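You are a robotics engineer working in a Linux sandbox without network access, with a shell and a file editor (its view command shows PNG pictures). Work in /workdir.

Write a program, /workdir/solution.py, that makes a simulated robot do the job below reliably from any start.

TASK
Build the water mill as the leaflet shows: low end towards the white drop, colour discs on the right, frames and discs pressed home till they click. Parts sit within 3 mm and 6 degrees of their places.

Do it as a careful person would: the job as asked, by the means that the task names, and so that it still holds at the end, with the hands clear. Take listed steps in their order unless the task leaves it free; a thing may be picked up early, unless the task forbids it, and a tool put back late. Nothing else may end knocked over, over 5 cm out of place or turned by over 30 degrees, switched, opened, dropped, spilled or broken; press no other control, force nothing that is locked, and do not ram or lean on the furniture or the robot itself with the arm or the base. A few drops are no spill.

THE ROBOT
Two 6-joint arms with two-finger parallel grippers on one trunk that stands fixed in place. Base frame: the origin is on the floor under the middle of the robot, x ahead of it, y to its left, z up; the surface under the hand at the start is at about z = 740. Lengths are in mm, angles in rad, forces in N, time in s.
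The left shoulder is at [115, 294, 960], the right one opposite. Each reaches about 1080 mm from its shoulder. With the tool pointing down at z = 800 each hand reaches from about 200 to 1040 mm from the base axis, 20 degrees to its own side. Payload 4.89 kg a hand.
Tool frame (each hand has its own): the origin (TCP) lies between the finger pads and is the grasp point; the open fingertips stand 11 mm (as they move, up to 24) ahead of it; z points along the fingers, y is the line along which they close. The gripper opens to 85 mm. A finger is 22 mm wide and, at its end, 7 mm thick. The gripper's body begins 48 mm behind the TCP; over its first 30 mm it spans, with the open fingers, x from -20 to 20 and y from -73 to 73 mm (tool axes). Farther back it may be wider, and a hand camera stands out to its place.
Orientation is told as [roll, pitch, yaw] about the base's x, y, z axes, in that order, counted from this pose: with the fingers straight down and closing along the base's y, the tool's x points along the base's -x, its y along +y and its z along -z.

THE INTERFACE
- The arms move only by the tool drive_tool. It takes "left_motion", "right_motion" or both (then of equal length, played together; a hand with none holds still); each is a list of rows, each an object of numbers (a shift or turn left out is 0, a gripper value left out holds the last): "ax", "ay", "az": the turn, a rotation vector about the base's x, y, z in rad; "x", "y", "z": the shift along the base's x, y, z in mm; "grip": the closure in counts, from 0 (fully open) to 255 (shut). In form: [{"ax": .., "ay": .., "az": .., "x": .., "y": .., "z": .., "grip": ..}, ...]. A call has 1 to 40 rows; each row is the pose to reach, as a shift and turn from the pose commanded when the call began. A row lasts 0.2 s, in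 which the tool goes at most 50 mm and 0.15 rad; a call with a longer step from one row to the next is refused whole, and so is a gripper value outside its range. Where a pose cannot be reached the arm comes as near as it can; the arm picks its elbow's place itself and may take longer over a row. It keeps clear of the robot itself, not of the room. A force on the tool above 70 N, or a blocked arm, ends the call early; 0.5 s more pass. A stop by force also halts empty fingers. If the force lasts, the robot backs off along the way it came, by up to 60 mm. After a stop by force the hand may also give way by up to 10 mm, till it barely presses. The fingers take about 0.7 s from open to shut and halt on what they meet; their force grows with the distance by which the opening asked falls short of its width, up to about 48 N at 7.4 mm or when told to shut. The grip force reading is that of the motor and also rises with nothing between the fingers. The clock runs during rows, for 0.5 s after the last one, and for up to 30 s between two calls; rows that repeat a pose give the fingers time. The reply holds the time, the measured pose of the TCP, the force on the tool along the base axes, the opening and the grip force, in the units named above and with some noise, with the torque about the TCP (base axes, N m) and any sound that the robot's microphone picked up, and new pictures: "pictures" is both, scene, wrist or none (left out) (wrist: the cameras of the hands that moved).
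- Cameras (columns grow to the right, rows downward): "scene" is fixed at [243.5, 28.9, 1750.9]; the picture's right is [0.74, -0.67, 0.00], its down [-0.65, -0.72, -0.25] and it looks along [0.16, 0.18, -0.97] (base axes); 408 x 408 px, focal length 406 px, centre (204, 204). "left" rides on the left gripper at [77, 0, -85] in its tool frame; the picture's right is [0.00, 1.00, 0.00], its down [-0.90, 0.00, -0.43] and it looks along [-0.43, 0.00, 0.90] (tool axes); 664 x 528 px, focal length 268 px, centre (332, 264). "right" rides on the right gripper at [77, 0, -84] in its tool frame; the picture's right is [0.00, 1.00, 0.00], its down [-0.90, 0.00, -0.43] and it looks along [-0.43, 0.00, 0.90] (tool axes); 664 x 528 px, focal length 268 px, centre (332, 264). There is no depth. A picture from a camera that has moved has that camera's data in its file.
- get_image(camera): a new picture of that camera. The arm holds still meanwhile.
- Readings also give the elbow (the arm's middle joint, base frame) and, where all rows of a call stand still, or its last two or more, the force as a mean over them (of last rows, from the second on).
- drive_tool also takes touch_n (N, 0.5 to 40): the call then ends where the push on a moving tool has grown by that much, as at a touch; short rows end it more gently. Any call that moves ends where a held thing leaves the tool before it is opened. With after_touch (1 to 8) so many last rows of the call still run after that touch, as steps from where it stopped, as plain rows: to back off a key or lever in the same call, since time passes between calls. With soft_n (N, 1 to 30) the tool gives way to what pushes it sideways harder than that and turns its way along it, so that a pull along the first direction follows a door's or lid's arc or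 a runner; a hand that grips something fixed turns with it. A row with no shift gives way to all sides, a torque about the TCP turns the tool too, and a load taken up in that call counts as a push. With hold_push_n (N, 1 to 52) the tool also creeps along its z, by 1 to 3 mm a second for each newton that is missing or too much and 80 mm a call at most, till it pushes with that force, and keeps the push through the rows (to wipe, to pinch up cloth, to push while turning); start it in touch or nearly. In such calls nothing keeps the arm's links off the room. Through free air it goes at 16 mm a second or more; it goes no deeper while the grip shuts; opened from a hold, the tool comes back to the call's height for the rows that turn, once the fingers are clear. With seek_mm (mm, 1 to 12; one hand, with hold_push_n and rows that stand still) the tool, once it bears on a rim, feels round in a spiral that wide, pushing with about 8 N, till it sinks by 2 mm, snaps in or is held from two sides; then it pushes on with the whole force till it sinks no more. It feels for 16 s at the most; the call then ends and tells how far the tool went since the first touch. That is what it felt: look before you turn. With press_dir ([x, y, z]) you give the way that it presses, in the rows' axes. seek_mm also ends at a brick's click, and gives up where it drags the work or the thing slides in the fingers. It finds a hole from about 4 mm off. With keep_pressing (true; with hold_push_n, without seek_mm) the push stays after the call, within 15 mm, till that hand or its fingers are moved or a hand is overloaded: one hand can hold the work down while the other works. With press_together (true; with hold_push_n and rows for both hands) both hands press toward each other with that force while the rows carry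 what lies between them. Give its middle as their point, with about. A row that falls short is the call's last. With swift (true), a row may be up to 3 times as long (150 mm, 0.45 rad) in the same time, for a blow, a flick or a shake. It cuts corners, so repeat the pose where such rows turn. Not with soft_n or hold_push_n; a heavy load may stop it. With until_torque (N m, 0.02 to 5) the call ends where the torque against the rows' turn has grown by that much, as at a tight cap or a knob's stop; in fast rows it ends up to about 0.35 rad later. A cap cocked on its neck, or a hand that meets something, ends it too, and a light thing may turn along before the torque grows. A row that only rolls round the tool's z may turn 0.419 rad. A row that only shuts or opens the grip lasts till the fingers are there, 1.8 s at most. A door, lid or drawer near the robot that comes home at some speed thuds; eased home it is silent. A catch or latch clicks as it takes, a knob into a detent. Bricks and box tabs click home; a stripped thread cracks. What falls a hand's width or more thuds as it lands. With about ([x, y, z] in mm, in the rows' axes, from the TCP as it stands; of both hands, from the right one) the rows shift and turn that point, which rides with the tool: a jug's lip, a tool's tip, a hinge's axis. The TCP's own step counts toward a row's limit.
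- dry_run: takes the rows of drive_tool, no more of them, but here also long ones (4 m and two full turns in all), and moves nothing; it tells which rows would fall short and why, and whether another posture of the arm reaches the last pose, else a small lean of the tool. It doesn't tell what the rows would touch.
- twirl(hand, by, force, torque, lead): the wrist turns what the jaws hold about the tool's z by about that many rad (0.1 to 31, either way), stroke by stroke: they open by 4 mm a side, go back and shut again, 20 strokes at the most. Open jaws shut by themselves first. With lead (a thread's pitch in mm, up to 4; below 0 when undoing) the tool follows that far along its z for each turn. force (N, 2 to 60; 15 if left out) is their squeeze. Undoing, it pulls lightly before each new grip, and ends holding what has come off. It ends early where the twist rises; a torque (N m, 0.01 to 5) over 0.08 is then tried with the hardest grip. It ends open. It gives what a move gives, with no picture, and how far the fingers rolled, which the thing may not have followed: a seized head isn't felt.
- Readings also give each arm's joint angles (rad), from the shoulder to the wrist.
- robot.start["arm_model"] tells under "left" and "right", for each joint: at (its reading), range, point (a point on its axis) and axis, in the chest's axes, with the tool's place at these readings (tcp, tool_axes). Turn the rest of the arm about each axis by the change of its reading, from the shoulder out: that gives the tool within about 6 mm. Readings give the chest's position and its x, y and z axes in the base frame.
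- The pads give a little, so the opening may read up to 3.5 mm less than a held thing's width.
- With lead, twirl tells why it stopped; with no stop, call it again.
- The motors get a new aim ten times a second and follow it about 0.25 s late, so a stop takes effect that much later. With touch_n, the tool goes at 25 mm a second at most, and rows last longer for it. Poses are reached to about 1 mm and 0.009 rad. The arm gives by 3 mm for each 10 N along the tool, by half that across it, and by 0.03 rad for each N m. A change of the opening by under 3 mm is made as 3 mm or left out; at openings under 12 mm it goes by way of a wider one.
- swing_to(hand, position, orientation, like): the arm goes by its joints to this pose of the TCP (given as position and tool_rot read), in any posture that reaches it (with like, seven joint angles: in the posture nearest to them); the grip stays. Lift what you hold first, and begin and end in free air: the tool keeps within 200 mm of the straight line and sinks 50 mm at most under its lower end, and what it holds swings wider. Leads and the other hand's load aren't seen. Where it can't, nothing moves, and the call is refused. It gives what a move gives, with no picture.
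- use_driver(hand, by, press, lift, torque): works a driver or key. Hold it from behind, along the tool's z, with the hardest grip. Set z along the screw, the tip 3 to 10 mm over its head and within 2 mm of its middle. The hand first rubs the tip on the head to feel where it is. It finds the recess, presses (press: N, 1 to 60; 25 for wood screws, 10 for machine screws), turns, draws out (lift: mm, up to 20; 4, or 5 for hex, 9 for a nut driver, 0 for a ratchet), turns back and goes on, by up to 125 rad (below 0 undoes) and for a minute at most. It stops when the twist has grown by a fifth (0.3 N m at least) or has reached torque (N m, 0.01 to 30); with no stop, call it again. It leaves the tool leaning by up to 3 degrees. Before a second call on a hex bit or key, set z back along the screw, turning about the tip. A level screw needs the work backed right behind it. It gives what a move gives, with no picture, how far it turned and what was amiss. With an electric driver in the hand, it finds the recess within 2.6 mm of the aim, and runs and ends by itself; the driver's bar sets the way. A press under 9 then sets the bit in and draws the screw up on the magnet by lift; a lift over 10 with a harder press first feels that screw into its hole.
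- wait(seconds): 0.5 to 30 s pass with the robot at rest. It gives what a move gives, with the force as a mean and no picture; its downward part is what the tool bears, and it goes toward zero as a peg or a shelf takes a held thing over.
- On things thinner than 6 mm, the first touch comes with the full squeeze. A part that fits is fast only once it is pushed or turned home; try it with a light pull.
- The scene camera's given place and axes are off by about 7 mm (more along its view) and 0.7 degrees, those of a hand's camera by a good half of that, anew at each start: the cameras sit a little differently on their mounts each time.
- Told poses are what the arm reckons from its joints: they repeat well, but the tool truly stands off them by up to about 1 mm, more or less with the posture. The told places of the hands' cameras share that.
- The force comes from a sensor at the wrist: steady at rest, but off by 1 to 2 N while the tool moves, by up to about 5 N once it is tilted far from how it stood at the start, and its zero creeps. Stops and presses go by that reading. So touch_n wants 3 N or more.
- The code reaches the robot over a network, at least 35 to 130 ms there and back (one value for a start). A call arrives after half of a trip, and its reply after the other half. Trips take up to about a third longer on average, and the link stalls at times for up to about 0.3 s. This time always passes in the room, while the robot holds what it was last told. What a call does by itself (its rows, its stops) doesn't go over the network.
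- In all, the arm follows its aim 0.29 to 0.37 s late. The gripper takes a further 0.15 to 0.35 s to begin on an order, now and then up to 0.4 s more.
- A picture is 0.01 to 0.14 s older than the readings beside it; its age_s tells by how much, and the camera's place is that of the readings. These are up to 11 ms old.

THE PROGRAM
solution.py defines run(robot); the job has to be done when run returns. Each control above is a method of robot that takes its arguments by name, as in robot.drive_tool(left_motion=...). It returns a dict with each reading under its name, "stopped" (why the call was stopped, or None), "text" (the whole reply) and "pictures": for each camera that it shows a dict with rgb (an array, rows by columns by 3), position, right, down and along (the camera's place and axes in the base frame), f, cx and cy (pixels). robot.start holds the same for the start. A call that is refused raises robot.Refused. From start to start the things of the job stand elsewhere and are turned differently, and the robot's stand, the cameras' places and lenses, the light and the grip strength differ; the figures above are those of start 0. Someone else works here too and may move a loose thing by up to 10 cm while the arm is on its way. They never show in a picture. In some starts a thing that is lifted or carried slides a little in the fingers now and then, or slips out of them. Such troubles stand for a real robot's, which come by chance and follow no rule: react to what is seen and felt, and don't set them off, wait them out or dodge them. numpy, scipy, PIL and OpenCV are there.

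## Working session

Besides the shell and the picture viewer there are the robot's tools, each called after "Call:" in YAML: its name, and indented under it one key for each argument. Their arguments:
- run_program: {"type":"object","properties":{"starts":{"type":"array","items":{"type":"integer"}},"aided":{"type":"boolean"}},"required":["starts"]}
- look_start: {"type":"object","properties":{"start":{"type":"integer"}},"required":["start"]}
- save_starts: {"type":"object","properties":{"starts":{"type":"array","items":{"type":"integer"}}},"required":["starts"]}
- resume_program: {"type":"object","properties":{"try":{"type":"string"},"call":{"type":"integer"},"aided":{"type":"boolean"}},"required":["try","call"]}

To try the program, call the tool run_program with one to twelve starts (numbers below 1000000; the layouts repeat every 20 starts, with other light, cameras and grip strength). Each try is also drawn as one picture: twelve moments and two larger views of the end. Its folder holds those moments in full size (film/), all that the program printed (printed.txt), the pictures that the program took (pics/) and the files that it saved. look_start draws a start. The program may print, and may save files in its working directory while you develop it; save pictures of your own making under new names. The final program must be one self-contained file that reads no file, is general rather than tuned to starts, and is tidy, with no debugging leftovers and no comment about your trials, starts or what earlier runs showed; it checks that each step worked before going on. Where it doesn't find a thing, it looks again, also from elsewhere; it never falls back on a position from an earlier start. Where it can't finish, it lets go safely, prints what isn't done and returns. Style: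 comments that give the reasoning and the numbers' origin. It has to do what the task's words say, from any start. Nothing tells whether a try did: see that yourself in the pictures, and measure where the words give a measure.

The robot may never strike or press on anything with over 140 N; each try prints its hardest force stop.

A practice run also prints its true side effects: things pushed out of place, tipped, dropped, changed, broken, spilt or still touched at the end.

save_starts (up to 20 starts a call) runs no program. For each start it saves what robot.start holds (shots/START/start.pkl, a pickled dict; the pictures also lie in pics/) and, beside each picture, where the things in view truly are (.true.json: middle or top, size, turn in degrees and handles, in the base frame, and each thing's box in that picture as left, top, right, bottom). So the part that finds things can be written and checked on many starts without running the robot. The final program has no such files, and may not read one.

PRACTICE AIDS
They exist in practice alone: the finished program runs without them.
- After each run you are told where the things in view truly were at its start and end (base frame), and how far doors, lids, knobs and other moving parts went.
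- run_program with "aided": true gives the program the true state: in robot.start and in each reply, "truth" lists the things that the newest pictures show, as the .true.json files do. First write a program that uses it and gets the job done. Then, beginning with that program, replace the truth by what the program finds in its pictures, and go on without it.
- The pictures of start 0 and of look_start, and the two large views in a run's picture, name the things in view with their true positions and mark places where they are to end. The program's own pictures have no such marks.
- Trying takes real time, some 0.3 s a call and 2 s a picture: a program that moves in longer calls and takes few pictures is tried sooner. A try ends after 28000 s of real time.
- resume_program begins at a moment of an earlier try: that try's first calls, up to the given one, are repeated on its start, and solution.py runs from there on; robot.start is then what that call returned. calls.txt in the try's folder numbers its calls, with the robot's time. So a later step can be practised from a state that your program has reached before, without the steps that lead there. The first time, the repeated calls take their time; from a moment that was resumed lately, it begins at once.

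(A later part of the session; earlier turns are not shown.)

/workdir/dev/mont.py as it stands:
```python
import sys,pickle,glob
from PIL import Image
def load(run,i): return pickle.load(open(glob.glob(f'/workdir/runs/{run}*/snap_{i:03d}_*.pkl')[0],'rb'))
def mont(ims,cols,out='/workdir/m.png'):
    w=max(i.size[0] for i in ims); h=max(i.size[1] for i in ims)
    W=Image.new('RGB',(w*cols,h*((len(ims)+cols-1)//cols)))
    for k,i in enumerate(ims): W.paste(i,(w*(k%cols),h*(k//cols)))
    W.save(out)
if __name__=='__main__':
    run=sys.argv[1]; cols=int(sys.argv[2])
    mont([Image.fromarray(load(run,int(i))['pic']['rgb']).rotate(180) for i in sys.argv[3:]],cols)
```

```bash
cd /workdir; cat dev/eng.py; cat dev/shapes.py; cat dev/shapefit.py
```

```text
import numpy as np, cv2
from scipy.spatial import ConvexHull
from scipy.spatial.transform import Rotation as Rot

def unit(v):
    v=np.asarray(v,float); return v/np.linalg.norm(v,axis=-1,keepdims=True)
def pose(p=(0,0,0),R=None):
    T=np.eye(4); T[:3,3]=p
    if R is not None: T[:3,:3]=R
    return T
def turn(w): return Rot.from_rotvec(w).as_matrix()
def rotvec(R): return Rot.from_matrix(R).as_rotvec()
def flat(x,y,z,yaw): return pose((x,y,z),turn([0,0,yaw]))
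inv=np.linalg.inv
def apply(T,P): return np.asarray(P,float)@T[:3,:3].T+T[:3,3]

def box(x0,x1,y0,y1,z0,z1): return np.array([(x,y,z) for x in(x0,x1) for y in(y0,y1) for z in(z0,z1)],float)
def prism(outline,axis,a,b):
    o=np.asarray(outline,float)
    return np.vstack([np.insert(o,axis,c,axis=1) for c in (a,b)])
def circle(r,n=32,c=(0,0)):
    t=np.arange(n)*2*np.pi/n; r=r*(1+(np.pi/n)**2/4)
    return np.c_[c[0]+r*np.cos(t),c[1]+r*np.sin(t)]
def rounded(a,b,r,n=4):
    return np.array([(sx*(a-r)+r*np.cos(t),sy*(b-r)+r*np.sin(t)) for k,(sx,sy) in enumerate([(1,1),(-1,1),(-1,-1),(1,-1)]) for t in (k+np.linspace(0,1,n+1))*np.pi/2])

class Model:
    def __init__(s,pieces,spacing=2.0,counts=None):
        # pieces: (vertices, colour, edge radius); colour None: hides only
        s.planes=[];rows=[];s.counts=[];s.verts=[p[0] for p in pieces];s.cols=[p[1] for p in pieces]
        s.names=sorted({p[1] for p in pieces if p[1]})
        for k,(V,col,rad) in enumerate(pieces):
            H=ConvexHull(V); E=H.equations
            s.planes.append(np.unique(E.round(5),axis=0))
            if not col: continue
            for i,(tri,nb) in enumerate(zip(H.simplices,H.neighbors)):
                for j in range(3):
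                    n1,n2=E[i,:3],E[nb[j],:3]
                    if nb[j]<i or n1@n2>0.9999: continue
                    a,b=V[np.delete(tri,j)]; L=np.linalg.norm(b-a)
                    n=max(1,int(L/spacing)); r=rad if n1@n2<0.85 else 0
                    for t in (np.arange(n)+.5)/n:
                        rows.append(np.r_[a+t*(b-a)-r*(n1+n2)/(1+n1@n2),(b-a)/L,n1,n2,r,s.names.index(col),k,a+t*(b-a)])
        s.centre=np.vstack(s.verts).mean(0); s.radius=np.linalg.norm(np.vstack(s.verts)-s.centre,axis=1).max()
        if not rows: return
        A=np.array(rows); keep=np.ones(len(A),bool)
        n1,n2=A[:,6:9],A[:,9:12]; c=(n1*n2).sum(1)[:,None]
        for na,nb in((n1,n2),(n2,n1)):
            Q=A[:,15:18]+0.15*na-0.1*unit(nb-c*na)
            for k,E in enumerate(s.planes):
                keep&=~((Q@E[:,:3].T+E[:,3]<0).all(1)&(A[:,14]!=k))
        A=A[keep]
        s.P,s.T,s.N1,s.N2,s.r,s.col,s.piece=A[:,:3],A[:,3:6],A[:,6:9],A[:,9:12],A[:,12],A[:,13].astype(int),A[:,14].astype(int)
    def depth(s,eye,D,shrink=0.0):
        # first hit t along eye+t*D, and the piece
        best=np.full(len(D),np.inf); who=np.full(len(D),-1)
        for k,E in enumerate(s.planes):
            num=-(E[:,:3]@eye+E[:,3]+shrink); den=D@E[:,:3].T
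            with np.errstate(divide='ignore',invalid='ignore'): t=num/den
            t0=np.where(den<0,t,0).max(1); t1=np.where(den>=0,t,np.inf).min(1)
            hit=(t0<t1)&(t0<best); best[hit]=t0[hit]; who[hit]=k
        return best,who

CAM_AXES=np.array([[0,1,0],[-0.9018,0,-0.4321],[-0.4321,0,0.9018]]).T
class View:
    def __init__(s,pic,hand=None,fix=None):
        s.rgb=pic['rgb']; s.f=pic['f']; s.c=np.array([pic['cx'],pic['cy']])-0.5; s.hand=hand
        R=Rot.from_matrix(np.array([pic['right'],pic['down'],pic['along']]).T).as_matrix()
        s.told=pose(pic['position'],R); s.T=s.told if fix is None else s.told@fix
        s.img=s.rgb.astype(np.float32); s.hiders=[]
    def project(s,X):
        C=apply(inv(s.T),X); return s.c+s.f*C[...,:2]/np.maximum(C[...,2:],1e-3)
    def rays(s,uv):
        return np.concatenate([(uv-s.c)/s.f,np.ones(uv.shape[:-1]+(1,))],-1)@s.T[:3,:3].T
    def onto(s,uv,z):
        D=s.rays(np.asarray(uv,float)); return s.T[:3,3]+D*((z-s.T[2,3])/D[...,2:])

def contour(view,model,T,hiders=()):
    eye=apply(inv(T),view.T[:3,3]); V=unit(eye-model.P)
    a,b=(model.N1*V).sum(1),(model.N2*V).sum(1); cosang=(model.N1*model.N2).sum(1)
    sil=a*b<0; crease=(a>0.12)&(b>0.12)&(cosang<0.82)
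    i=np.flatnonzero(sil|crease); sil=sil[i]
    out=unit(np.cross(model.T[i],V[i])); mid=unit(model.N1[i]+model.N2[i])
    out*=np.sign((out*mid).sum(1))[:,None]
    P=model.P[i]+model.r[i,None]*np.where(sil[:,None],out,mid)
    ok=(model.depth(eye,P-eye,0.08)[0]>1-1.0/np.linalg.norm(P-eye,axis=1))&(np.abs((model.T[i]*V[i]).sum(1))<0.97)
    X=apply(T,P); uv=view.project(X); h,w=view.rgb.shape[:2]
    ok&=(uv[:,0]>4)&(uv[:,0]<w-5)&(uv[:,1]>4)&(uv[:,1]<h-5)&(apply(inv(view.T),X)[:,2]>20)
    i,P,X,uv,sil,out=i[ok],P[ok],X[ok],uv[ok],sil[ok],out[ok]
    t=unit(view.project(apply(T,P+0.1*model.T[i]))-uv); n=np.c_[-t[:,1],t[:,0]]
    n*=np.sign((n*(view.project(apply(T,P+0.1*out))-uv)).sum(1))[:,None]
    z=apply(inv(view.T),X)[:,2]; ok=np.ones(len(i),bool)
    for m,Tm in list(hiders)+view.hiders:
        e=apply(inv(Tm),view.T[:3,3])
        for side in(-2.5,2.5):
            ok&=m.depth(e,view.rays(uv+side*n)@Tm[:3,:3])[0]>z-1
    return dict(i=i[ok],P=P[ok],uv=uv[ok],n=n[ok],sil=sil[ok])

def profiles(img,uv,n,reach,step=0.5):
    s=np.arange(-reach,reach+1e-6,step); t=np.c_[-n[:,1],n[:,0]]; acc=0
    for k in(-1,0,1):
        Q=(uv[:,None]+s[None,:,None]*n[:,None]+k*t[:,None]).astype(np.float32)
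        acc=acc+cv2.remap(img,Q[...,0],Q[...,1],cv2.INTER_CUBIC,borderMode=cv2.BORDER_REPLICATE)
    return s,acc/3
def peak(s,g,prior):
    k=np.clip((g*np.exp(-0.5*(s/prior)**2)).argmax(1),1,len(s)-2); r=np.arange(len(g))
    for _ in range(3): k=np.clip(k+(g[r,k+1]>g[r,k])-1*(g[r,k-1]>g[r,k]),1,len(s)-2)
    a,b,c=g[r,k-1],g[r,k],g[r,k+1]; ok=(b>=a)&(b>=c)
    return s[k]+(s[1]-s[0])*np.clip(0.5*(a-c)/np.minimum(a-2*b+c,-1e-6),-1,1),np.where(ok,b,0)
def fine_edges(view,c,reach):
    s,p=profiles(view.img,c['uv'],c['n'],reach+1)
    g=np.linalg.norm(p[:,3:]-p[:,:-3],axis=2); lum=p.mean((1,2))
    d,st=peak((s[3:]+s[:-3])/2,g,reach*0.7)
    return d,np.clip((st/(lum+25)-0.08)/0.25,0,1)
def draw(view,items,sc=3,crop=None):
    im=cv2.resize((255*(view.rgb/255.)**0.75).astype('uint8'),None,fx=sc,fy=sc,interpolation=cv2.INTER_CUBIC)
    allp=[]
    for k,(m,T) in enumerate(items):
        c=contour(view,m,T,[x for j,x in enumerate(items) if j!=k]); allp.append(c['uv'])
        for p,sl in zip(c['uv'],c['sil']):
            q=np.round((p+0.5)*sc-0.5).astype(int); im[q[1]:q[1]+2,q[0]:q[0]+2]=(255,0,255) if sl else (0,255,255)
    if crop:
        a=np.vstack(allp); lo=np.maximum(a.min(0)-crop,0)*sc; hi=(a.max(0)+crop)*sc
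        im=im[int(lo[1]):int(hi[1]),int(lo[0]):int(hi[0])]
    return im[::-1,::-1].copy()
from eng import *
def ring(outer,inner,z0,z1,col,r=0):
    n=len(outer)
    return [(prism([outer[i],outer[(i+1)%n],inner[(i+1)%n],inner[i]],2,z0,z1),col,r) for i in range(n)]
def well(a,b,ia,ib,z0,z1,c,col,r):
    return [(V+[c[0],c[1],0],col,r) for V in (box(-a,a,-b,-ib,z0,z1),box(-a,a,ib,b,z0,z1),box(-a,-ia,-ib,ib,z0,z1),box(ia,a,-ib,ib,z0,z1))]
def basin(a=115,b=100,r=24,h=22,y=52,x=10,ol=81.3,ow=11.8,il=76,iw=6.6,top=25,floor=4,dx=-92,dr=9.2,dt=-73,wl=2):
    P=well(ol,ow,il,iw,floor,top,(x,y),'blue',0.3)+well(ol,ow,il,iw,floor,top,(x,-y),'blue',0.3)
    P.append((box(-100,100,-85,85,0,floor),None,0))
    P.append((prism(np.vstack([circle(dr,16,(dx,0)),[(dt,0)]]),2,floor+0.1,floor+0.4),'white',0))
    P+=ring(rounded(a,b,r),rounded(a-wl,b-wl,r-wl),h-2,h,'blue',0.5)
    P+=ring(rounded(a,b,r),rounded(a-wl,b-wl,r-wl),8,h-2,None)
    return P
def bridge(y=52,rw=10,r0=-37,r1=47,rh=17,d0=-47,d1=7,dw=62,dz=36,dt=42,cx=-27,co=17,ci=11,h=56,g0=-37,g1=28,gw=5):
    P=[]
    for s in(-1,1):
        P.append((box(r0,r1,s*y-rw,s*y+rw,0,rh),'yellow',0.4))
        P.append((prism([(g0,rh),(g1,rh),(d1,dz),(g0,dz)],1,s*y-gw,s*y+gw),None,0))
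    P.append((box(d0,d1,-dw,dw,dz,dt),'yellow',0.3))
    return P+well(co,co,ci,ci,dt,h,(cx,0),'yellow',0.4)
def fingers(o=85.2,w=11,t=7,a=0,L=37.5,g=0):
    z=-31+np.sqrt(55.5**2-(o/2-6.5)**2)+a
    return [(box(-w,w,s*(o/2+g),s*(o/2+g+t),z-L,z),'dark',0.3) for s in(-1,1)]
def frame(l=75,t=6,top=159,sx=-14.5,low=83,kx=-30,kz=108,ux=18,lx=-52.5,nw=5.7,ub=137,lb=61,px=55.3,pr=3.8,pt=174,ch=4,cr=2.5,cl=4):
    O=[[(-l,0),(lx-nw,0),(lx-nw,low-ch),(lx-nw-ch,low),(-l+cl,low),(-l,low-cl)],
       [(lx-nw,0),(lx+nw,0),(lx+nw,lb),(lx-nw,lb)],
       [(lx+nw,0),(kx,0),(kx,low),(lx+nw+ch,low),(lx+nw,low-ch)],
       [(kx,0),(sx,0),(sx,kz),(kx,low)],
       [(sx,0),(ux-nw,0),(ux-nw,top-ch),(ux-nw-ch,top),(sx+cr,top),(sx,top-cr)],
       [(ux-nw,0),(ux+nw,0),(ux+nw,ub),(ux-nw,ub)],
       [(ux+nw,0),(l,0),(l,top-cr),(l-cr,top),(ux+nw+ch,top),(ux+nw,top-ch)]]
    return [(prism(o,1,-t,t),'green',0.8) for o in O]+[(prism(circle(pr,16,(px,0)),2,top-1,pt),'green',1.5)]
def wheel(R=38,w=22,pt=3,hr=8,hl=44,ar=5,s=60,l=78):
    return [(prism(circle(R,48),1,-w,-w+pt),'red',0.5),(prism(circle(R,48),1,w-pt,w),'red',0.5),
            (prism(circle(R-4,16),1,-w+pt+0.5,w-pt-0.5),None,0),
            (prism(circle(hr,24),1,-hl,hl),'red',0.5),(prism(circle(ar,24),1,-l,s),'white',0.8)]
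def disc(R=24,h=16):
    return [(prism(circle(R,48),2,0,h),'white',0.8)]
def strainer(a=24.5,b=46.5,r=4,t=3,ta=13,tb=7,h=36):
    return [(prism(rounded(a,b,r),2,0,t),'white',0.3),(box(-ta,ta,-tb,tb,t,h),'white',2.5)]
def hopper(a=28,b=50,r=5,h=72,z1=54,sa=11,z0=22,wl=2):
    top=rounded(a,b,r)
    return [(prism(top,2,z1,h),'orange',0.5),(np.vstack([np.insert(rounded(a,b,r),2,z1,axis=1),np.insert(rounded(sa+1,sa+1,1),2,z0,axis=1)]),'orange',0),(box(-sa,sa,-sa,sa,0,z0),'orange',0.5)]
# bundle adjustment with shape parameters (development only)
from eng import *
from scipy.spatial import cKDTree
def delta(x): return pose(x[:3],turn(x[3:]))
def bundle(objs,views,fix,iters=(5,4,3,2,2,2),fixsig=(4,4,4,.007,.007,.007),viewsig=(0.4,0.4,0.4,.001,.001,.001),verbose=True,fitf=False):
    # objs: dict(make, par, free, T, sig, views)
    hands=sorted(fix); dv=[np.zeros(6) for v in views]; fx={h:np.r_[fix[h][:3,3],rotvec(fix[h][:3,:3])] for h in hands}; fx0={h:(fx[h].copy() if fixsig[0]<1 else np.zeros(6)) for h in hands}
    for o in objs: o.setdefault('T0',o['T'].copy()); o.setdefault('par0',dict(o['par']))
    for reach in iters:
        for v,d in zip(views,dv): v.T=v.told@delta(fx[v.hand])@delta(d)
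        n=6*len(hands)+6*len(views)+2; 
        for o in objs: o['k']=n; n+=6+len(o['free']); o['m']=Model(o['make'](**o['par']))
        H=np.zeros((n,n)); g=np.zeros(n); rs=[]
        for o in objs:
            m=o['m']; dP=[]
            for name in o['free']:
                # shift of each sample with the parameter: least-norm move that keeps it on its two planes
                p2=dict(o['par']); p2[name]+=0.01; pcs=o['make'](**p2); D=np.zeros_like(m.P)
                for k,(V,col,rad) in enumerate(pcs):
                    sel=np.flatnonzero(m.piece==k); dV=(V-m.verts[k])/0.01
                    if not len(sel) or not np.abs(dV).max()>1e-6: continue
                    W=m.verts[k][None]-m.P[sel][:,None]; al=(W*m.T[sel][:,None]).sum(2); off=np.linalg.norm(W-al[...,None]*m.T[sel][:,None],axis=2)
                    ia=np.where(al<0,off,1e9).argmin(1); ib=np.where(al>0,off,1e9).argmin(1); r=np.arange(len(sel))
                    t=(-al[r,ia]/(al[r,ib]-al[r,ia]))[:,None]; D[sel]=dV[ia]*(1-t)+dV[ib]*t
                dP.append(D)
            for vi in o['views']:
                v=views[vi]; c=contour(v,m,o['T'],[(q['m'],q['T']) for q in objs if q is not o])
                if len(c['i'])<5: continue
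                d,w=fine_edges(v,c,reach); w=w/(1+(d/(reach*0.25))**2)
                X=apply(o['T'],c['P']); C=apply(inv(v.T),X)
                G=v.f/C[:,2:]*np.c_[c['n'],-(c['n']*C[:,:2]).sum(1)/C[:,2]]; Gw=G@v.T[:3,:3].T
                J=np.zeros((len(d),n)); Jc=-np.c_[G,np.cross(C,G)]
                k=6*hands.index(v.hand); J[:,k:k+6]=Jc; k=6*len(hands)+6*vi; J[:,k:k+6]=Jc
                k=6*len(hands)+6*len(views); q=(c['uv']-v.c); J[:,k]=(q*c['n']).sum(1); J[:,k+1]=J[:,k]*(q*q).sum(1)/v.f**2
                k=o['k']; J[:,k:k+6]=np.c_[Gw,np.cross(X-o['T'][:3,3],Gw)]
                for j,D in enumerate(dP): J[:,k+6+j]=((D[c['i']]@o['T'][:3,:3].T)*Gw).sum(1)
                H+=J.T@(J*w[:,None]); g+=J.T@(w*d); rs.append((vi,len(d),round(float(np.sqrt((w*d*d).sum()/w.sum())),2)))
            k=o['k']; e=np.r_[o['T'][:3,3]-o['T0'][:3,3],rotvec(o['T'][:3,:3]@o['T0'][:3,:3].T),[o['par'][a]-o['par0'][a] for a in o['free']]]
            sg=np.r_[o['sig'],[5]*len(o['free'])]; i=np.arange(k,k+len(sg)); H[i,i]+=1/sg**2; g[i]-=e/sg**2
        for j,h in enumerate(hands): i=np.arange(6*j,6*j+6); H[i,i]+=1/np.array(fixsig)**2; g[i]-=(fx[h]-fx0[h])/np.array(fixsig)**2
        for j,d in enumerate(dv): i=6*len(hands)+np.arange(6*j,6*j+6); H[i,i]+=1/np.array(viewsig)**2; g[i]-=d/np.array(viewsig)**2
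        kf=6*len(hands)+6*len(views); H[kf,kf]+=1e12; H[kf+1,kf+1]+=1e12
        x=np.linalg.solve(H,g)
        if fitf:
            H2=H.copy(); H2[kf,kf]-=1e12-1; H2[kf+1,kf+1]-=1e12-1; print('f,k1',np.linalg.solve(H2,g)[kf:kf+2])
        for j,h in enumerate(hands): fx[h]+=x[6*j:6*j+6]
        for j in range(len(dv)): k=6*len(hands)+6*j; dv[j]+=x[k:k+6]
        for o in objs:
            k=o['k']; o['T']=pose(o['T'][:3,3]+x[k:k+3],turn(x[k+3:k+6])@o['T'][:3,:3])
            for j,a in enumerate(o['free']): o['par'][a]+=x[k+6+j]
    sd=np.sqrt(np.diag(np.linalg.inv(H)))
    for v,d in zip(views,dv): v.T=v.told@delta(fx[v.hand])@delta(d)
    for o in objs: o['m']=Model(o['make'](**o['par']))
    if verbose:
        print('res',rs)
        for j,h in enumerate(hands): print(h,'fix',fx[h][:3].round(2),np.degrees(fx[h][3:]).round(2),'sd',sd[6*j:6*j+3].round(2))
        for o in objs:
            print(o['make'].__name__,o['T'][:3,3].round(2),Rot.from_matrix(o['T'][:3,:3]).as_euler('xyz',True).round(2),' '.join(f"{a}={o['par'][a]:.2f}({sd[o['k']+6+j]:.1f})" for j,a in enumerate(o['free'])))
    return {h:delta(fx[h]) for h in hands},dv
```

View /workdir/start0/pics/000_scene.png

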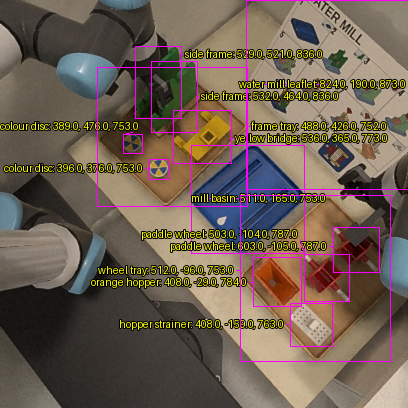

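```bash
cd /workdir; cat all.txt | head -70; cat dev/e4.py; cat dev/col.py; python3 -c "
import json;d=json.load(open('shots/0/pics/000_scene.true.json'));print(json.dumps(d)[:2500])"
```

```text
== 0 [464.3, 451.1, 978.8] [559.5, -35.4, 1069.6] [0.004, -0.002, 0.0] [0.001, 0.0, 0.0] [ 243.5   28.9 1750.9] 406.3 267.7
    colour disc [389.0, 476.0, 753.0] [48.0, 48.0, 16.0] -61.0 0 [745.0, 761.0] 
    colour disc [396.0, 376.0, 753.0] [48.0, 48.0, 16.0] -36.0 0 [745.0, 761.0] 
    frame tray [488.0, 426.0, 752.0] [264.0, 310.0, 25.0] -86.0 0 [740.0, 765.0] 
    hopper strainer [408.0, -159.0, 763.0] [93.0, 49.0, 36.0] -88.0 0 [745.0, 781.0] 
    mill basin [511.0, 165.0, 753.0] [200.0, 230.0, 26.0] -91.0 0 [740.0, 766.0] 
    orange hopper [408.0, -29.0, 784.0] [100.0, 56.0, 72.0] -91.0 0 [748.0, 820.0] 
    paddle wheel [503.0, -104.0, 787.0] [76.0, 76.0, 138.0] 93.0 90 [749.0, 825.0] 
    paddle wheel [603.0, -105.0, 787.0] [76.0, 76.0, 138.0] 93.0 90 [749.0, 825.0] 
    side frame [529.0, 521.0, 836.0] [12.0, 150.0, 174.0] -86.0 0 [749.0, 923.0] 
    side frame [532.0, 464.0, 836.0] [12.0, 150.0, 174.0] -86.0 0 [749.0, 923.0] 
    water mill leaflet [824.0, 190.0, 873.0] [420.0, 193.0, 265.0] -92.0 0 [740.0, 1005.0] 
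    wheel tray [512.0, -96.0, 753.0] [264.0, 310.0, 26.0] -91.0 0 [740.0, 766.0] 
    yellow bridge [536.0, 365.0, 773.0] [124.0, 94.0, 56.0] 4.0 0 [745.0, 801.0] 
== 1 [470.1, 434.7, 1073.3] [554.0, -86.8, 1087.9] [0.0, 0.0, 0.0] [0.002, -0.002, 0.0] [ 238.7   53.8 1730.1] 409.6 267.7
    colour disc [526.0, 475.0, 753.0] [48.0, 48.0, 16.0] -62.0 0 [745.0, 761.0] 
    colour disc [532.0, 375.0, 753.0] [48.0, 48.0, 16.0] -37.0 0 [745.0, 761.0] 
    frame tray [624.0, 425.0, 752.0] [264.0, 310.0, 25.0] -87.0 0 [740.0, 765.0] 
    hopper strainer [502.0, -191.0, 763.0] [93.0, 49.0, 36.0] -84.0 0 [745.0, 781.0] 
    mill basin [552.0, 149.0, 753.0] [200.0, 230.0, 26.0] 95.0 0 [740.0, 766.0] 
    orange hopper [492.0, -61.0, 784.0] [100.0, 56.0, 72.0] -87.0 0 [748.0, 820.0] 
    paddle wheel [593.0, -128.0, 787.0] [76.0, 76.0, 138.0] 97.0 90 [749.0, 825.0] 
    paddle wheel [693.0, -123.0, 787.0] [76.0, 76.0, 138.0] 97.0 90 [749.0, 825.0] 
    side frame [666.0, 519.0, 836.0] [12.0, 150.0, 174.0] -87.0 0 [749.0, 923.0] 
    side frame [669.0, 462.0, 836.0] [12.0, 150.0, 174.0] -87.0 0 [749.0, 923.0] 
    wheel tray [601.0, -120.0, 753.0] [264.0, 310.0, 26.0] -87.0 0 [740.0, 766.0] 
    yellow bridge [672.0, 363.0, 773.0] [124.0, 94.0, 56.0] 3.0 0 [745.0, 801.0] 
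== 2 [492.4, 591.2, 1009.1] [558.1, 48.0, 1044.2] [0.0, 0.0, 0.0] [0.0, 0.0, 0.0] [ 390.9  254.  1765.6] 370.6 267.7
    colour disc [516.0, 585.0, 753.0] [48.0, 48.0, 16.0] -43.0 0 [745.0, 761.0] 
    colour disc [521.0, 685.0, 753.0] [48.0, 48.0, 16.0] -68.0 0 [745.0, 761.0] 
    frame tray [613.0, 626.0, 752.0] [264.0, 310.0, 25.0] -93.0 0 [740.0, 765.0] 
    hopper strainer [515.0, 11.0, 763.0] [93.0, 49.0, 36.0] -86.0 0 [745.0, 781.0] 
    mill basin [621.0, 365.0, 753.0] [200.0, 230.0, 26.0] -92.0 0 [740.0, 766.0] 
    mini oven door [677.0, -361.0, 1053.0] None None None None {'name': 'mini oven door', 'centre': [677.0, -361.0, 1053.0], 'handles': [[633.0, -358.0, 1148.0]], 'moves': 'turns', 'axis': [0.0, -1.0, 0.0], 'pivot': [677.0, -400.0, 932.0], 'now': -0.0, 'shut_open': [0.0, 88.0], 'box': [0, 351, 86, 429]}
    orange hopper [512.0, 141.0, 784.0] [100.0, 56.0, 72.0] -89.0 0 [748.0, 820.0] 
    paddle wheel [610.0, 69.0, 787.0] [76.0, 76.0, 138.0] 94.0 90 [749.0, 825.0] 
    paddle wheel [710.0, 70.0, 787.0] [76.0, 76.0, 138.0] 94.0 90 [749.0, 825.0] 
    side frame [662.0, 659.0, 836.0] [12.0, 150.0, 174.0] -93.0 0 [749.0, 923.0] 
    side frame [665.0, 716.0, 836.0] [12.0, 150.0, 174.0] -93.0 0 [749.0, 923.0] 
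    wheel tray [618.0, 77.0, 753.0] [264.0, 310.0, 26.0] -89.0 0 [740.0, 766.0] 
    yellow bridge [655.0, 560.0, 773.0] [124.0, 94.0, 56.0] -3.0 0 [745.0, 801.0] 
== 3 [441.6, 550.1, 1083.9] [560.2, 5.7, 1056.2] [-0.002, 0.0, 0.002] [0.002, -0.002, 0.0] [ 429.5   73.1 1722.5] 378.9 267.7
    colour disc [496.0, 586.0, 753.0] [48.0, 48.0, 16.0] -41.0 0 [745.0, 761.0] 
    colour disc [498.0, 686.0, 753.0] [48.0, 48.0, 16.0] -66.0 0 [745.0, 761.0] 
    frame tray [592.0, 629.0, 752.0] [264.0, 310.0, 25.0] -91.0 0 [740.0, 765.0] 
    hopper strainer [556.0, 33.0, 763.0] [93.0, 49.0, 36.0] -85.0 0 [745.0, 781.0] 
    mill basin [576.0, 363.0, 753.0] [200.0, 230.0, 26.0] -92.0 0 [740.0, 766.0] 
    mini oven door [677.0, -361.0, 1053.0] None None None None {'name': 'mini oven door', 'centre': [677.0, -361.0, 1053.0], 'handles': [[633.0, -358.0, 1148.0]], 'moves': 'turns', 'axis': [0.0, -1.0, 0.0], 'pivot': [677.0, -400.0, 932.0], 'now': -0.0, 'shut_open': [0.0, 88.0], 'box': [0, 343, 149, 483]}
    orange hopper [551.0, 163.0, 784.0] [100.0, 56.0, 72.0] -88.0 0 [748.0, 820.0] 
    paddle wheel [650.0, 92.0, 787.0] [76.0, 76.0, 138.0] 95.0 90 [749.0, 825.0] 
    paddle wheel [749.0, 95.0, 787.0] [76.0, 76.0, 138.0] 95.0 90 [749.0, 825.0] 
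    side frame [640.0, 663.0, 836.0] [12.0, 150.0, 174.0] -91.0 0 [749.0, 923.0] 
    side frame [641.0, 720.0, 836.0] [12.0, 150.0, 174.0] -91.0 0 [749.0, 923.0] 
    wheel tray [657.0, 101.0, 753.0] [264.0, 310.0, 26.0] -88.0 0 [740.0, 766.0] 
    yellow bridge [636.0, 564.0, 773.0] [124.0, 94.0, 56.0] -1.0 0 [745.0, 801.0] 
== 4 [541.7, 399.7, 987.8] [560.3, -1.3, 1078.4] [-0.003, 0.001, 0.002] [0.002, -0.001, 0.0] [ 240.3  113.  1732.5] 394.0 267.7
    colour disc [498.0, 361.0, 753.0] [48.0, 48.0, 16.0] -41.0 0 [745.0, 761.0] 
    colour disc [500.0, 461.0, 753.0] [48.0, 48.0, 16.0] -66.0 0 [745.0, 761.0] 
    frame tray [594.0, 405.0, 752.0] [264.0, 310.0, 25.0] -91.0 0 [740.0, 765.0] 
    hopper strainer [457.0, -162.0, 763.0] [93.0, 49.0, 36.0] -87.0 0 [745.0, 781.0] 
    mill basin [568.0, 155.0, 753.0] [200.0, 230.0, 26.0] -90.0 0 [740.0, 766.0] 
    orange hopper [456.0, -32.0, 784.0] [100.0, 56.0, 72.0] -90.0 0 [748.0, 820.0] 
    paddle wheel [553.0, -106.0, 787.0] [76.0, 76.0, 138.0] 93.0 90 [749.0, 825.0] 
    paddle wheel [653.0, -107.0, 787.0] [76.0, 76.0, 138.0] 93.0 90 [749.0, 825.0] 
    side frame [641.0, 439.0, 836.0] [12.0, 150.0, 174.0] -91.0 0 [749.0, 923.0] 
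    side frame [642.0, 496.0, 836.0] [12.0, 150.0, 174.0] -91.0 0 [749.0, 923.0] 
    wheel tray [561.0, -98.0, 753.0] [264.0, 310.0, 26.0] -90.0 0 [740.0, 766.0] 
    yellow bridge [638.0, 340.0, 773.0] [124.0, 94.0, 56.0] -1.0 0 [745.0, 801.0] 
== 5 [389.5, 402.9, 996.0] [557.6, -59.1, 1026.2] [0.0, 0.0, 0.0] [0.002, 0.0, 0.0] [ 208.   165.8 1739. ] 384.7 267.7
    colour disc [445.0, 468.0, 753.0] [48.0, 48.0, 16.0] -61.0 0 [745.0, 761.0] 
def run(robot):
    b=B(robot)
    b.go('right',[400,-200,1100])
    b.go('left',[450,300,1000])
    b.go('left',[520,200,950],R0,grip=165,hold=3)
    def st(tag):
        p=robot.get_image(camera='left')['pictures']['left'] if 0 else None
        print(tag,b.last['left_position'],b.last['left_tool_rot'],b.last['left_joint angles'])
    st('0')
    for k in range(8):
        b.last=robot.drive_tool(left_motion=[{'y':0.2}]*2); st('y')
    for k in range(8):
        b.last=robot.drive_tool(left_motion=[{'ax':0.001}]*2); st('ax')
    for k in range(5):
        b.last=robot.drive_tool(left_motion=[{'ax':-0.001}]*2); st('-ax')
    for k in range(3):
        b.last=robot.wait(seconds=1); st('w')
    b.go('left',[520,200,950],Rz(90)@Ry(0)@R0)
    b.go('left',[520,200,950],Rx(-60)@Rz(90)@R0)
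    b.go('right',[450,-100,1000])
    view(b,'right',[520,190,950],90,70,140,'finger')
    b.go('right',[450,-100,1000])
    b.go('right',[400,-200,1100],R0)
    Rf=Rz(3.7); o=np.array([532.7,465.4,749])
    R=Rf@Rx(35)@Rz(90)@R0
    tip=o+Rf@[-0.85,2,149.5]; p=tip-R[:,2]*23.8
    print('ymax',ymax('left',p,R))
    b.go('left',[520,300,1000],R)
    b.go('left',p+[0,0,40],R,hold=3); b.snap('left','pre')
    b.go('left',p,R,step=2,touch_n=4); b.snap('left','at')
    grip(b,'left',255); b.snap('left','held')
    b.go('left',b.pose('left')[0]+[0,0,40],step=5); b.snap('left','held')
    print(robot.wait(seconds=1)['left_ft_force'])
    b.go('left',b.pose('left')[0]+[0,0,70],step=15)
    b.go('left',[520,220,1030],step=20); b.snap('left','held')
    b.go('right',[450,-100,1000])
    view(b,'right',[520,240,880],90,25,170,'bottom')
    view(b,'right',[470,240,870],60,25,150,'bottom')
import sys; sys.path.insert(0,'/workdir/dev')
from mont import *
import numpy as np, cv2
def hsv(rgb):
    img=cv2.GaussianBlur(rgb.astype(np.float32),(0,0),0.6)
    hi,lo=img.max(2),img.min(2)
    grey=(hi>70)&(hi<245)&(lo>0.68*hi)
    wb=np.median(img[grey]/img[grey].mean(1,keepdims=True),axis=0)/[1.07,1.01,0.92]
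    h,s,v=cv2.split(cv2.cvtColor((img/wb).astype(np.float32),cv2.COLOR_RGB2HSV))
    return h,s,v,wb
if __name__=='__main__':
    H=np.zeros((100,360))
    for st in range(20):
        d=pickle.load(open(f'shots/{st}/start.pkl','rb'))
        for c in ('left','right','scene'):
            h,s,v,wb=hsv(d['pictures'][c]['rgb'])
            if st<4: print(wb.round(2),end='')
            m=v>45
            H+=np.histogram2d(s[m],(h[m]+30)%360,bins=(100,360),range=((0,1),(0,360)))[0]
    im=cv2.applyColorMap((255*np.clip(np.log10(H+1)/4,0,1)).astype('uint8'),cv2.COLORMAP_TURBO)[:,:280,::-1]
    im=cv2.resize(im,None,fx=5,fy=5,interpolation=0)
    for x in range(0,280,10): im[::6,x*5]=255; cv2.putText(im,str(x-30),(x*5,10),0,0.35,(255,255,255))
    for y in range(0,100,10): im[y*5,::6]=255; cv2.putText(im,str(y),(0,y*5),0,0.35,(255,255,255))
    Image.fromarray(im).save('m.png')
{"time_s": 0.0, "things": [{"name": "mill basin", "centre": [511.0, 165.0, 753.0], "size": [200.0, 230.0, 26.0], "yaw": -91.0, "tilt": 0, "foot_top_z": [740.0, 766.0], "box": [191, 145, 304, 253]}, {"name": "paddle wheel", "centre": [603.0, -105.0, 787.0], "size": [76.0, 76.0, 138.0], "yaw": 93.0, "tilt": 90, "foot_top_z": [749.0, 825.0], "box": [333, 227, 379, 272]}, {"name": "paddle wheel", "centre": [503.0, -104.0, 787.0], "size": [76.0, 76.0, 138.0], "yaw": 93.0, "tilt": 90, "foot_top_z": [749.0, 825.0], "box": [304, 254, 349, 301]}, {"name": "yellow bridge", "centre": [536.0, 365.0, 773.0], "size": [124.0, 94.0, 56.0], "yaw": 4.0, "tilt": 0, "foot_top_z": [745.0, 801.0], "box": [173, 110, 231, 163]}, {"name": "orange hopper", "centre": [408.0, -29.0, 784.0], "size": [100.0, 56.0, 72.0], "yaw": -91.0, "tilt": 0, "foot_top_z": [748.0, 820.0], "box": [253, 257, 301, 306]}, {"name": "hopper strainer",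 "centre": [408.0, -159.0, 763.0], "size": [93.0, 49.0, 36.0], "yaw": -88.0, "tilt": 0, "foot_top_z": [745.0, 781.0], "box": [290, 303, 332, 346]}, {"name": "side frame", "centre": [529.0, 521.0, 836.0], "size": [12.0, 150.0, 174.0], "yaw": -86.0, "tilt": 0, "foot_top_z": [749.0, 923.0], "box": [135, 46, 181, 118]}, {"name": "colour disc", "centre": [389.0, 476.0, 753.0], "size": [48.0, 48.0, 16.0], "yaw": -61.0, "tilt": 0, "foot_top_z": [745.0, 761.0], "box": [123, 134, 142, 153]}, {"name": "side frame", "centre": [532.0, 464.0, 836.0], "size": [12.0, 150.0, 174.0], "yaw": -86.0, "tilt": 0, "foot_top_z": [749.0, 923.0], "box": [151, 61, 197, 132]}, {"name": "colour disc", "centre": [396.0, 376.0, 753.0], "size": [48.0, 48.0, 16.0], "yaw": -36.0, "tilt": 0, "foot_top_z": [745.0, 761.0], "box": [149, 159, 168, 179]}, {"name": "frame tray", "centre": [488.0, 426.0, 752.0], "size": [264.0, 310.0, 25.0], "yaw": -86.0, "tilt": 0, "foot_top_z": [740.0, 765.0], "box": [97, 67, 247, 206]}, {"name": "wheel tray", "centre": [512.0, -96.0, 753.0], "size": [264.0, 310.0, 26.0], "yaw": -91.0, "tilt": 0, "foot_top_z": [740.0, 766.0], "box": [240, 195, 390, 361]}, {"name": "water mill leaflet", "centre": [824.0, 190.0, 873.0], "size": [420.0, 193.0, 265.0], "yaw": -92.0, "tilt": 0, "foot_top_z": [740.0, 1005.0], "box": [246, 0, 408, 189]}]}
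```

```bash
cd /workdir; cat dev/mont.py dev/show.py dev/ortho.py; ls runs/005_start0 runs/004_start0; cat runs/005_start0/printed.txt
```

```text
import sys,pickle,glob
from PIL import Image
def load(run,i): return pickle.load(open(glob.glob(f'/workdir/runs/{run}*/snap_{i:03d}_*.pkl')[0],'rb'))
def mont(ims,cols,out='/workdir/m.png'):
    w=max(i.size[0] for i in ims); h=max(i.size[1] for i in ims)
    W=Image.new('RGB',(w*cols,h*((len(ims)+cols-1)//cols)))
    for k,i in enumerate(ims): W.paste(i,(w*(k%cols),h*(k//cols)))
    W.save(out)
if __name__=='__main__':
    run=sys.argv[1]; cols=int(sys.argv[2])
    mont([Image.fromarray(load(run,int(i))['pic']['rgb']).rotate(180) for i in sys.argv[3:]],cols)
import sys; sys.path.insert(0,'/workdir/dev')
from mont import *
import numpy as np
run=sys.argv[1]; cols=int(sys.argv[2]); sc=float(sys.argv[3]); box=tuple(map(int,sys.argv[4].split(',')))
ims=[]
for i in sys.argv[5:]:
    a=load(run,int(i))['pic']['rgb'].astype(float)/255
    a=(a**0.75*255).astype('uint8')
    im=Image.fromarray(a).rotate(180).crop(box); ims.append(im.resize((int(im.size[0]*sc),int(im.size[1]*sc)),Image.LANCZOS))
mont(ims,cols)
import numpy as np, cv2, pickle
def ortho(pic,z,x0,x1,y0,y1,res):
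    xs=np.arange(x1,x0,-res); ys=np.arange(y1,y0,-res)
    X,Y=np.meshgrid(xs,ys,indexing='ij')
    P=np.stack([X,Y,np.full_like(X,z)],-1)-pic['position']
    d=P@pic['along']; u=pic['cx']+pic['f']*(P@pic['right'])/d-0.5; v=pic['cy']+pic['f']*(P@pic['down'])/d-0.5
    u[d<1]=-9
    return cv2.remap(pic['rgb'],u.astype('f'),v.astype('f'),cv2.INTER_CUBIC)
def grid(im,x0,x1,y0,y1,res,step):
    im=im.copy()
    for x in np.arange(np.ceil(x0/step)*step,x1,step):
        r=int((x1-x)/res); im[r,::3]=(255,0,255); cv2.putText(im,str(int(x)),(0,r),0,0.35,(255,255,0))
    for y in np.arange(np.ceil(y0/step)*step,y1,step):
        c=int((y1-y)/res); im[::3,c]=(255,0,255); cv2.putText(im,str(int(y)),(c,10),0,0.35,(255,255,0))
    return im
def plane(pic,o,eu,ev,u0,u1,v0,v1,sc=4,step=10,gam=0.75):
    us=u0+(np.arange(int((u1-u0)*sc)))/sc; vs=v1-(np.arange(int((v1-v0)*sc)))/sc
    V,U=np.meshgrid(vs,us,indexing='ij')
    P=np.array(o,float)+U[...,None]*np.array(eu,float)+V[...,None]*np.array(ev,float)-pic['position']
    d=P@pic['along']; u=pic['cx']+pic['f']*(P@pic['right'])/d-0.5; v=pic['cy']+pic['f']*(P@pic['down'])/d-0.5
    im=cv2.remap(pic['rgb'],u.astype('f'),v.astype('f'),cv2.INTER_CUBIC)
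    im=((im/255.)**gam*255).astype('uint8')
    for x in np.arange(np.ceil(u0/step)*step,u1-0.5,step):
        c=int(round((x-u0)*sc)); im[::5,c]=(255,255,255); cv2.putText(im,str(int(x)),(c-8,10),0,0.35,(255,255,0))
    for y in np.arange(np.floor(v1/step)*step,v0+0.5,-step):
        r=int(round((v1-y)*sc)); im[r,::5]=(255,255,255); cv2.putText(im,str(int(y)),(0,r+3),0,0.35,(255,255,0))
    return im
runs/004_start0:
calls.txt
film
film.png
pics
printed.txt
snap_001_f0.pkl
snap_002_f50.pkl
snap_003_f100.pkl
snap_004_f130.pkl
snap_005_f160.pkl
snap_006_f190.pkl
snap_007_f220.pkl
snap_008_f255.pkl
snap_009_basin.pkl
snap_010_basin.pkl
snap_011_basin.pkl
snap_012_basin.pkl
snap_013_basin.pkl
snap_014_basin.pkl
snap_015_bridge.pkl
snap_016_disc.pkl
snap_017_bridgeheld.pkl
snap_018_bridgeheld.pkl
snap_019_under.pkl
snap_020_under.pkl
solution.py

runs/005_start0:
calls.txt
film
film.png
pics
printed.txt
snap_001_finger.pkl
snap_002_pre.pkl
snap_003_at.pkl
snap_004_held.pkl
snap_005_held.pkl
snap_006_held.pkl
snap_007_bottom.pkl
snap_008_bottom.pkl
solution.py
right go [ 400 -200 1100] err [-0.4  0.4 -0.5] [-0.    -0.    -0.002] None F [1.0, 0.1, 0.0] open 85.2 t 2.1
left go [ 450  300 1000] err [-0.5  0.5  0.1] [0. 0. 0.] None F [0.0, 1.2, -0.1] open 85.2 t 3.9
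left go [520 200 950] err [-0.2 -0.1  0.1] [-0.003  0.004  0.002] None F [0.1, 0.4, 0.8] open 30.4 t 6.1
0 [519.8, 199.9, 950.1] [-0.003, 0.004, 0.002] [0.178, 0.115, 0.0, 1.96, 2.073, 1.567, 0.18]
y [519.8, 199.9, 950.2] [-0.003, 0.004, 0.002] [0.178, 0.115, 0.0, 1.96, 2.073, 1.567, 0.18]
y [519.8, 199.9, 950.2] [-0.003, 0.004, 0.002] [0.178, 0.115, 0.0, 1.96, 2.073, 1.567, 0.18]
y [520.6, 200.4, 950.4] [-0.003, 0.004, 0.002] [0.176, 0.117, 0.0, 1.958, 2.073, 1.567, 0.178]
y [520.5, 200.4, 950.4] [-0.003, 0.004, 0.002] [0.176, 0.117, 0.0, 1.958, 2.073, 1.567, 0.178]
y [520.5, 200.4, 950.4] [-0.003, 0.004, 0.002] [0.176, 0.117, 0.0, 1.958, 2.073, 1.567, 0.178]
y [520.5, 200.4, 950.4] [-0.003, 0.004, 0.002] [0.176, 0.117, 0.0, 1.958, 2.073, 1.567, 0.178]
y [519.7, 201.2, 950.3] [-0.003, 0.004, 0.002] [0.176, 0.113, 0.0, 1.962, 2.073, 1.566, 0.176]
y [519.7, 201.1, 950.3] [-0.003, 0.004, 0.002] [0.176, 0.115, 0.0, 1.962, 2.073, 1.567, 0.176]
ax [519.7, 201.1, 950.3] [-0.003, 0.004, 0.002] [0.176, 0.115, 0.0, 1.962, 2.073, 1.567, 0.176]
ax [519.7, 201.1, 950.3] [-0.003, 0.004, 0.002] [0.176, 0.115, 0.0, 1.962, 2.073, 1.567, 0.176]
ax [519.6, 201.1, 950.3] [0.002, -0.004, 0.002] [0.18, 0.113, 0.0, 1.963, 2.08, 1.574, 0.182]
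ax [519.6, 201.1, 950.3] [0.002, -0.004, 0.002] [0.18, 0.113, 0.0, 1.963, 2.08, 1.574, 0.182]
ax [519.6, 201.1, 950.3] [0.002, -0.004, 0.002] [0.18, 0.113, 0.0, 1.963, 2.08, 1.574, 0.182]
ax [519.7, 201.1, 950.3] [0.002, -0.004, 0.002] [0.18, 0.113, 0.0, 1.963, 2.08, 1.574, 0.182]
ax [519.8, 201.0, 950.4] [0.009, 0.004, 0.002] [0.182, 0.117, 0.0, 1.957, 2.07, 1.578, 0.183]
ax [519.7, 201.0, 950.4] [0.009, 0.004, 0.002] [0.182, 0.117, 0.0, 1.957, 2.07, 1.578, 0.183]
-ax [519.7, 201.0, 950.3] [0.009, 0.004, 0.002] [0.182, 0.117, 0.0, 1.957, 2.07, 1.578, 0.183]
-ax [519.7, 201.0, 950.3] [0.009, 0.004, 0.002] [0.182, 0.117, 0.0, 1.957, 2.07, 1.578, 0.183]
-ax [519.7, 201.0, 950.3] [0.009, 0.004, 0.002] [0.182, 0.117, 0.0, 1.957, 2.07, 1.578, 0.183]
-ax [519.7, 201.0, 950.4] [0.009, 0.004, 0.002] [0.182, 0.117, 0.0, 1.957, 2.07, 1.578, 0.183]
-ax [519.6, 201.1, 950.3] [0.002, -0.004, 0.002] [0.18, 0.113, 0.0, 1.963, 2.08, 1.574, 0.182]
w [519.6, 201.1, 950.4] [0.002, -0.004, 0.002] [0.18, 0.113, 0.0, 1.963, 2.08, 1.574, 0.182]
w [519.6, 201.1, 950.4] [0.002, -0.004, 0.002] [0.18, 0.113, 0.0, 1.963, 2.08, 1.574, 0.182]
w [519.6, 201.1, 950.4] [0.002, -0.004, 0.002] [0.18, 0.113, 0.0, 1.963, 2.08, 1.574, 0.182]
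left go [520 200 950] err [ 0.8  0.4 -0.8] [-0.005 -0.002 -0.002] None F [0.3, 1.4, 0.2] open 30.4 t 38.9
left go [520 200 950] err [-0.1  0.   0.6] [-0.002  0.001 -0.006] None F [-1.2, 1.1, -0.9] open 30.4 t 41.7
right go [ 450 -100 1000] err [0.  0.2 0.2] [-0.001  0.     0.   ] None F [0.2, -0.4, 0.7] open 85.2 t 43.5
right go [ 520.   228.1 1006.2] err [ 0.3  0.  -0.4] [ 0.005 -0.002  0.003] None F [0.4, -4.7, 0.3] open 85.2 t 47.5
right go [ 450 -100 1000] err [-0.6 -0.1  0.4] [-0.004 -0.    -0.003] None F [1.0, -0.6, -0.1] open 85.2 t 50.5
right go [ 400 -200 1100] err [ 0.  -0.2  0.5] [ 0.002  0.002 -0.001] None F [1.1, 0.0, -0.7] open 85.2 t 54.0
ymax 497.9115024473755
left go [ 520  300 1000] err [ 0.5  0.  -0.5] [ 0.    -0.002  0.   ] None F [-0.3, 1.1, 0.5] open 30.4 t 57.6
left go [532.6 453.7 958. ] err [-0.6  0.2  1. ] [0.    0.    0.002] None F [0.7, 1.3, 0.6] open 30.4 t 59.7
left go [532.6 453.7 918. ] err [-0.1 -0.5  0.8] [ 0.002 -0.001  0.   ] stopped in row 22 (left hand): the force on the tool changed by as much as was asked; the commanded pose now lies on the row's line, as far along as the tool got F [-0.2, 1.6, 1.5] open 30.4 t 65.0
grip 255 26.4 47.7 None
left go [532.5 453.2 959.1] err [-0.1  0.4 -0.3] [-0.     0.002  0.001] None F [1.1, 2.1, -0.8] open 26.4 t 69.6
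[0.7, 2.2, -0.7]
left go [ 532.4  453.6 1028.8] err [ 0.1 -0.1  0. ] [0. 0. 0.] None F [0.5, 1.5, -0.7] open 26.4 t 73.3
left go [ 520  220 1030] err [-0.1 -0.4  0.1] [-0.002 -0.002 -0.   ] None F [0.8, 1.6, -0.2] open 26.4 t 76.7
right go [ 450 -100 1000] err [-0.3  0.3  0.2] [-0.002  0.     0.   ] None F [0.5, -1.0, -0.1] open 85.2 t 78.6
right go [520.  200.  959.3] err [ -9.5 -51.7  14.1] [ 0.094  0.076 -0.166] stopped in row 15 (left hand): the force on the tool passed its limit at 92 N (the readings are from after the stop) (hand on the other arm); the commanded pose is now the measured one F [-0.1, -3.5, 0.2] open 85.2 t 82.0
right go [459.1 221.1 940.8] err [ 0.5 -1.9 -2.2] [-0.038  0.029 -0.003] None F [1.8, -1.9, -0.2] open 85.2 t 84.1
```

```bash
cd /workdir; python3 dev/show.py 005 3 0.7 0,0,664,528 2 4 6; cp m.png m1.png; python3 - <<'E'
import re
cur=None;rows=[]
import json,glob
for s in range(20):
    th={}
    for c in('scene','left','right'):
        for t in json.load(open(f'shots/{s}/pics/000_{c}.true.json'))['things']:
            th.setdefault(t['name'],set()).add(tuple(t['centre'][:2])+(t.get('yaw'),))
    f=lambda n:sorted(th.get(n,[]))
    print(s,'B',f('mill basin'),'FT',f('frame tray'),'WT',f('wheel tray'),'L',f('water mill leaflet'))
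E
```

```text
0 B [(511.0, 165.0, -91.0)] FT [(488.0, 426.0, -86.0)] WT [(512.0, -96.0, -91.0)] L [(824.0, 190.0, -92.0)]
1 B [(552.0, 149.0, 95.0)] FT [(624.0, 425.0, -87.0)] WT [(601.0, -120.0, -87.0)] L []
2 B [(621.0, 365.0, -92.0)] FT [(613.0, 626.0, -93.0)] WT [(618.0, 77.0, -89.0)] L []
3 B [(576.0, 363.0, -92.0)] FT [(592.0, 629.0, -91.0)] WT [(657.0, 101.0, -88.0)] L []
4 B [(568.0, 155.0, -90.0)] FT [(594.0, 405.0, -91.0)] WT [(561.0, -98.0, -90.0)] L []
5 B [(518.0, 155.0, -90.0)] FT [(544.0, 420.0, -86.0)] WT [(560.0, -103.0, -88.0)] L [(866.0, 101.0, -90.0)]
6 B [(750.0, 197.0, -95.0)] FT [(733.0, 457.0, -89.0)] WT [(803.0, -70.0, -86.0)] L []
7 B [(491.0, 226.0, -88.0)] FT [(484.0, 487.0, -91.0)] WT [(447.0, -60.0, -94.0)] L [(822.0, 122.0, -90.0)]
8 B [(450.0, 143.0, -87.0)] FT [(518.0, 409.0, -89.0)] WT [(473.0, -119.0, -87.0)] L [(801.0, 109.0, -88.0)]
9 B [(526.0, 151.0, -91.0)] FT [(516.0, 429.0, -86.0)] WT [(493.0, -104.0, -88.0)] L [(864.0, 171.0, -94.0)]
10 B [(604.0, 153.0, -88.0)] FT [(590.0, 414.0, -90.0)] WT [(585.0, -109.0, -94.0)] L []
11 B [(616.0, 354.0, -89.0)] FT [(578.0, 620.0, -92.0)] WT [(656.0, 88.0, -96.0)] L []
12 B [(560.0, 207.0, -94.0)] FT [(536.0, 489.0, -89.0)] WT [(490.0, -72.0, -87.0)] L [(842.0, 141.0, -100.0)]
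13 B [(638.0, 358.0, -83.0)] FT [(593.0, 640.0, -90.0)] WT [(603.0, 94.0, -89.0)] L []
14 B [(735.0, 357.0, -93.0)] FT [] WT [(676.0, 98.0, -89.0)] L []
15 B [(687.0, 301.0, -83.0)] FT [(667.0, 571.0, -87.0)] WT [(622.0, 29.0, -89.0)] L []
16 B [(555.0, 205.0, -87.0)] FT [(563.0, 471.0, -90.0)] WT [(565.0, -63.0, -86.0)] L []
17 B [(418.0, 255.0, -90.0)] FT [(404.0, 524.0, -83.0)] WT [(412.0, -5.0, -93.0)] L [(724.0, 327.0, -84.0)]
18 B [(537.0, 165.0, -95.0)] FT [(506.0, 435.0, -92.0)] WT [(472.0, -107.0, -89.0)] L [(843.0, 98.0, -101.0)]
19 B [(394.0, 146.0, -95.0)] FT [(385.0, 419.0, -87.0)] WT [(412.0, -118.0, -92.0)] L [(742.0, 67.0, -80.0)]
```

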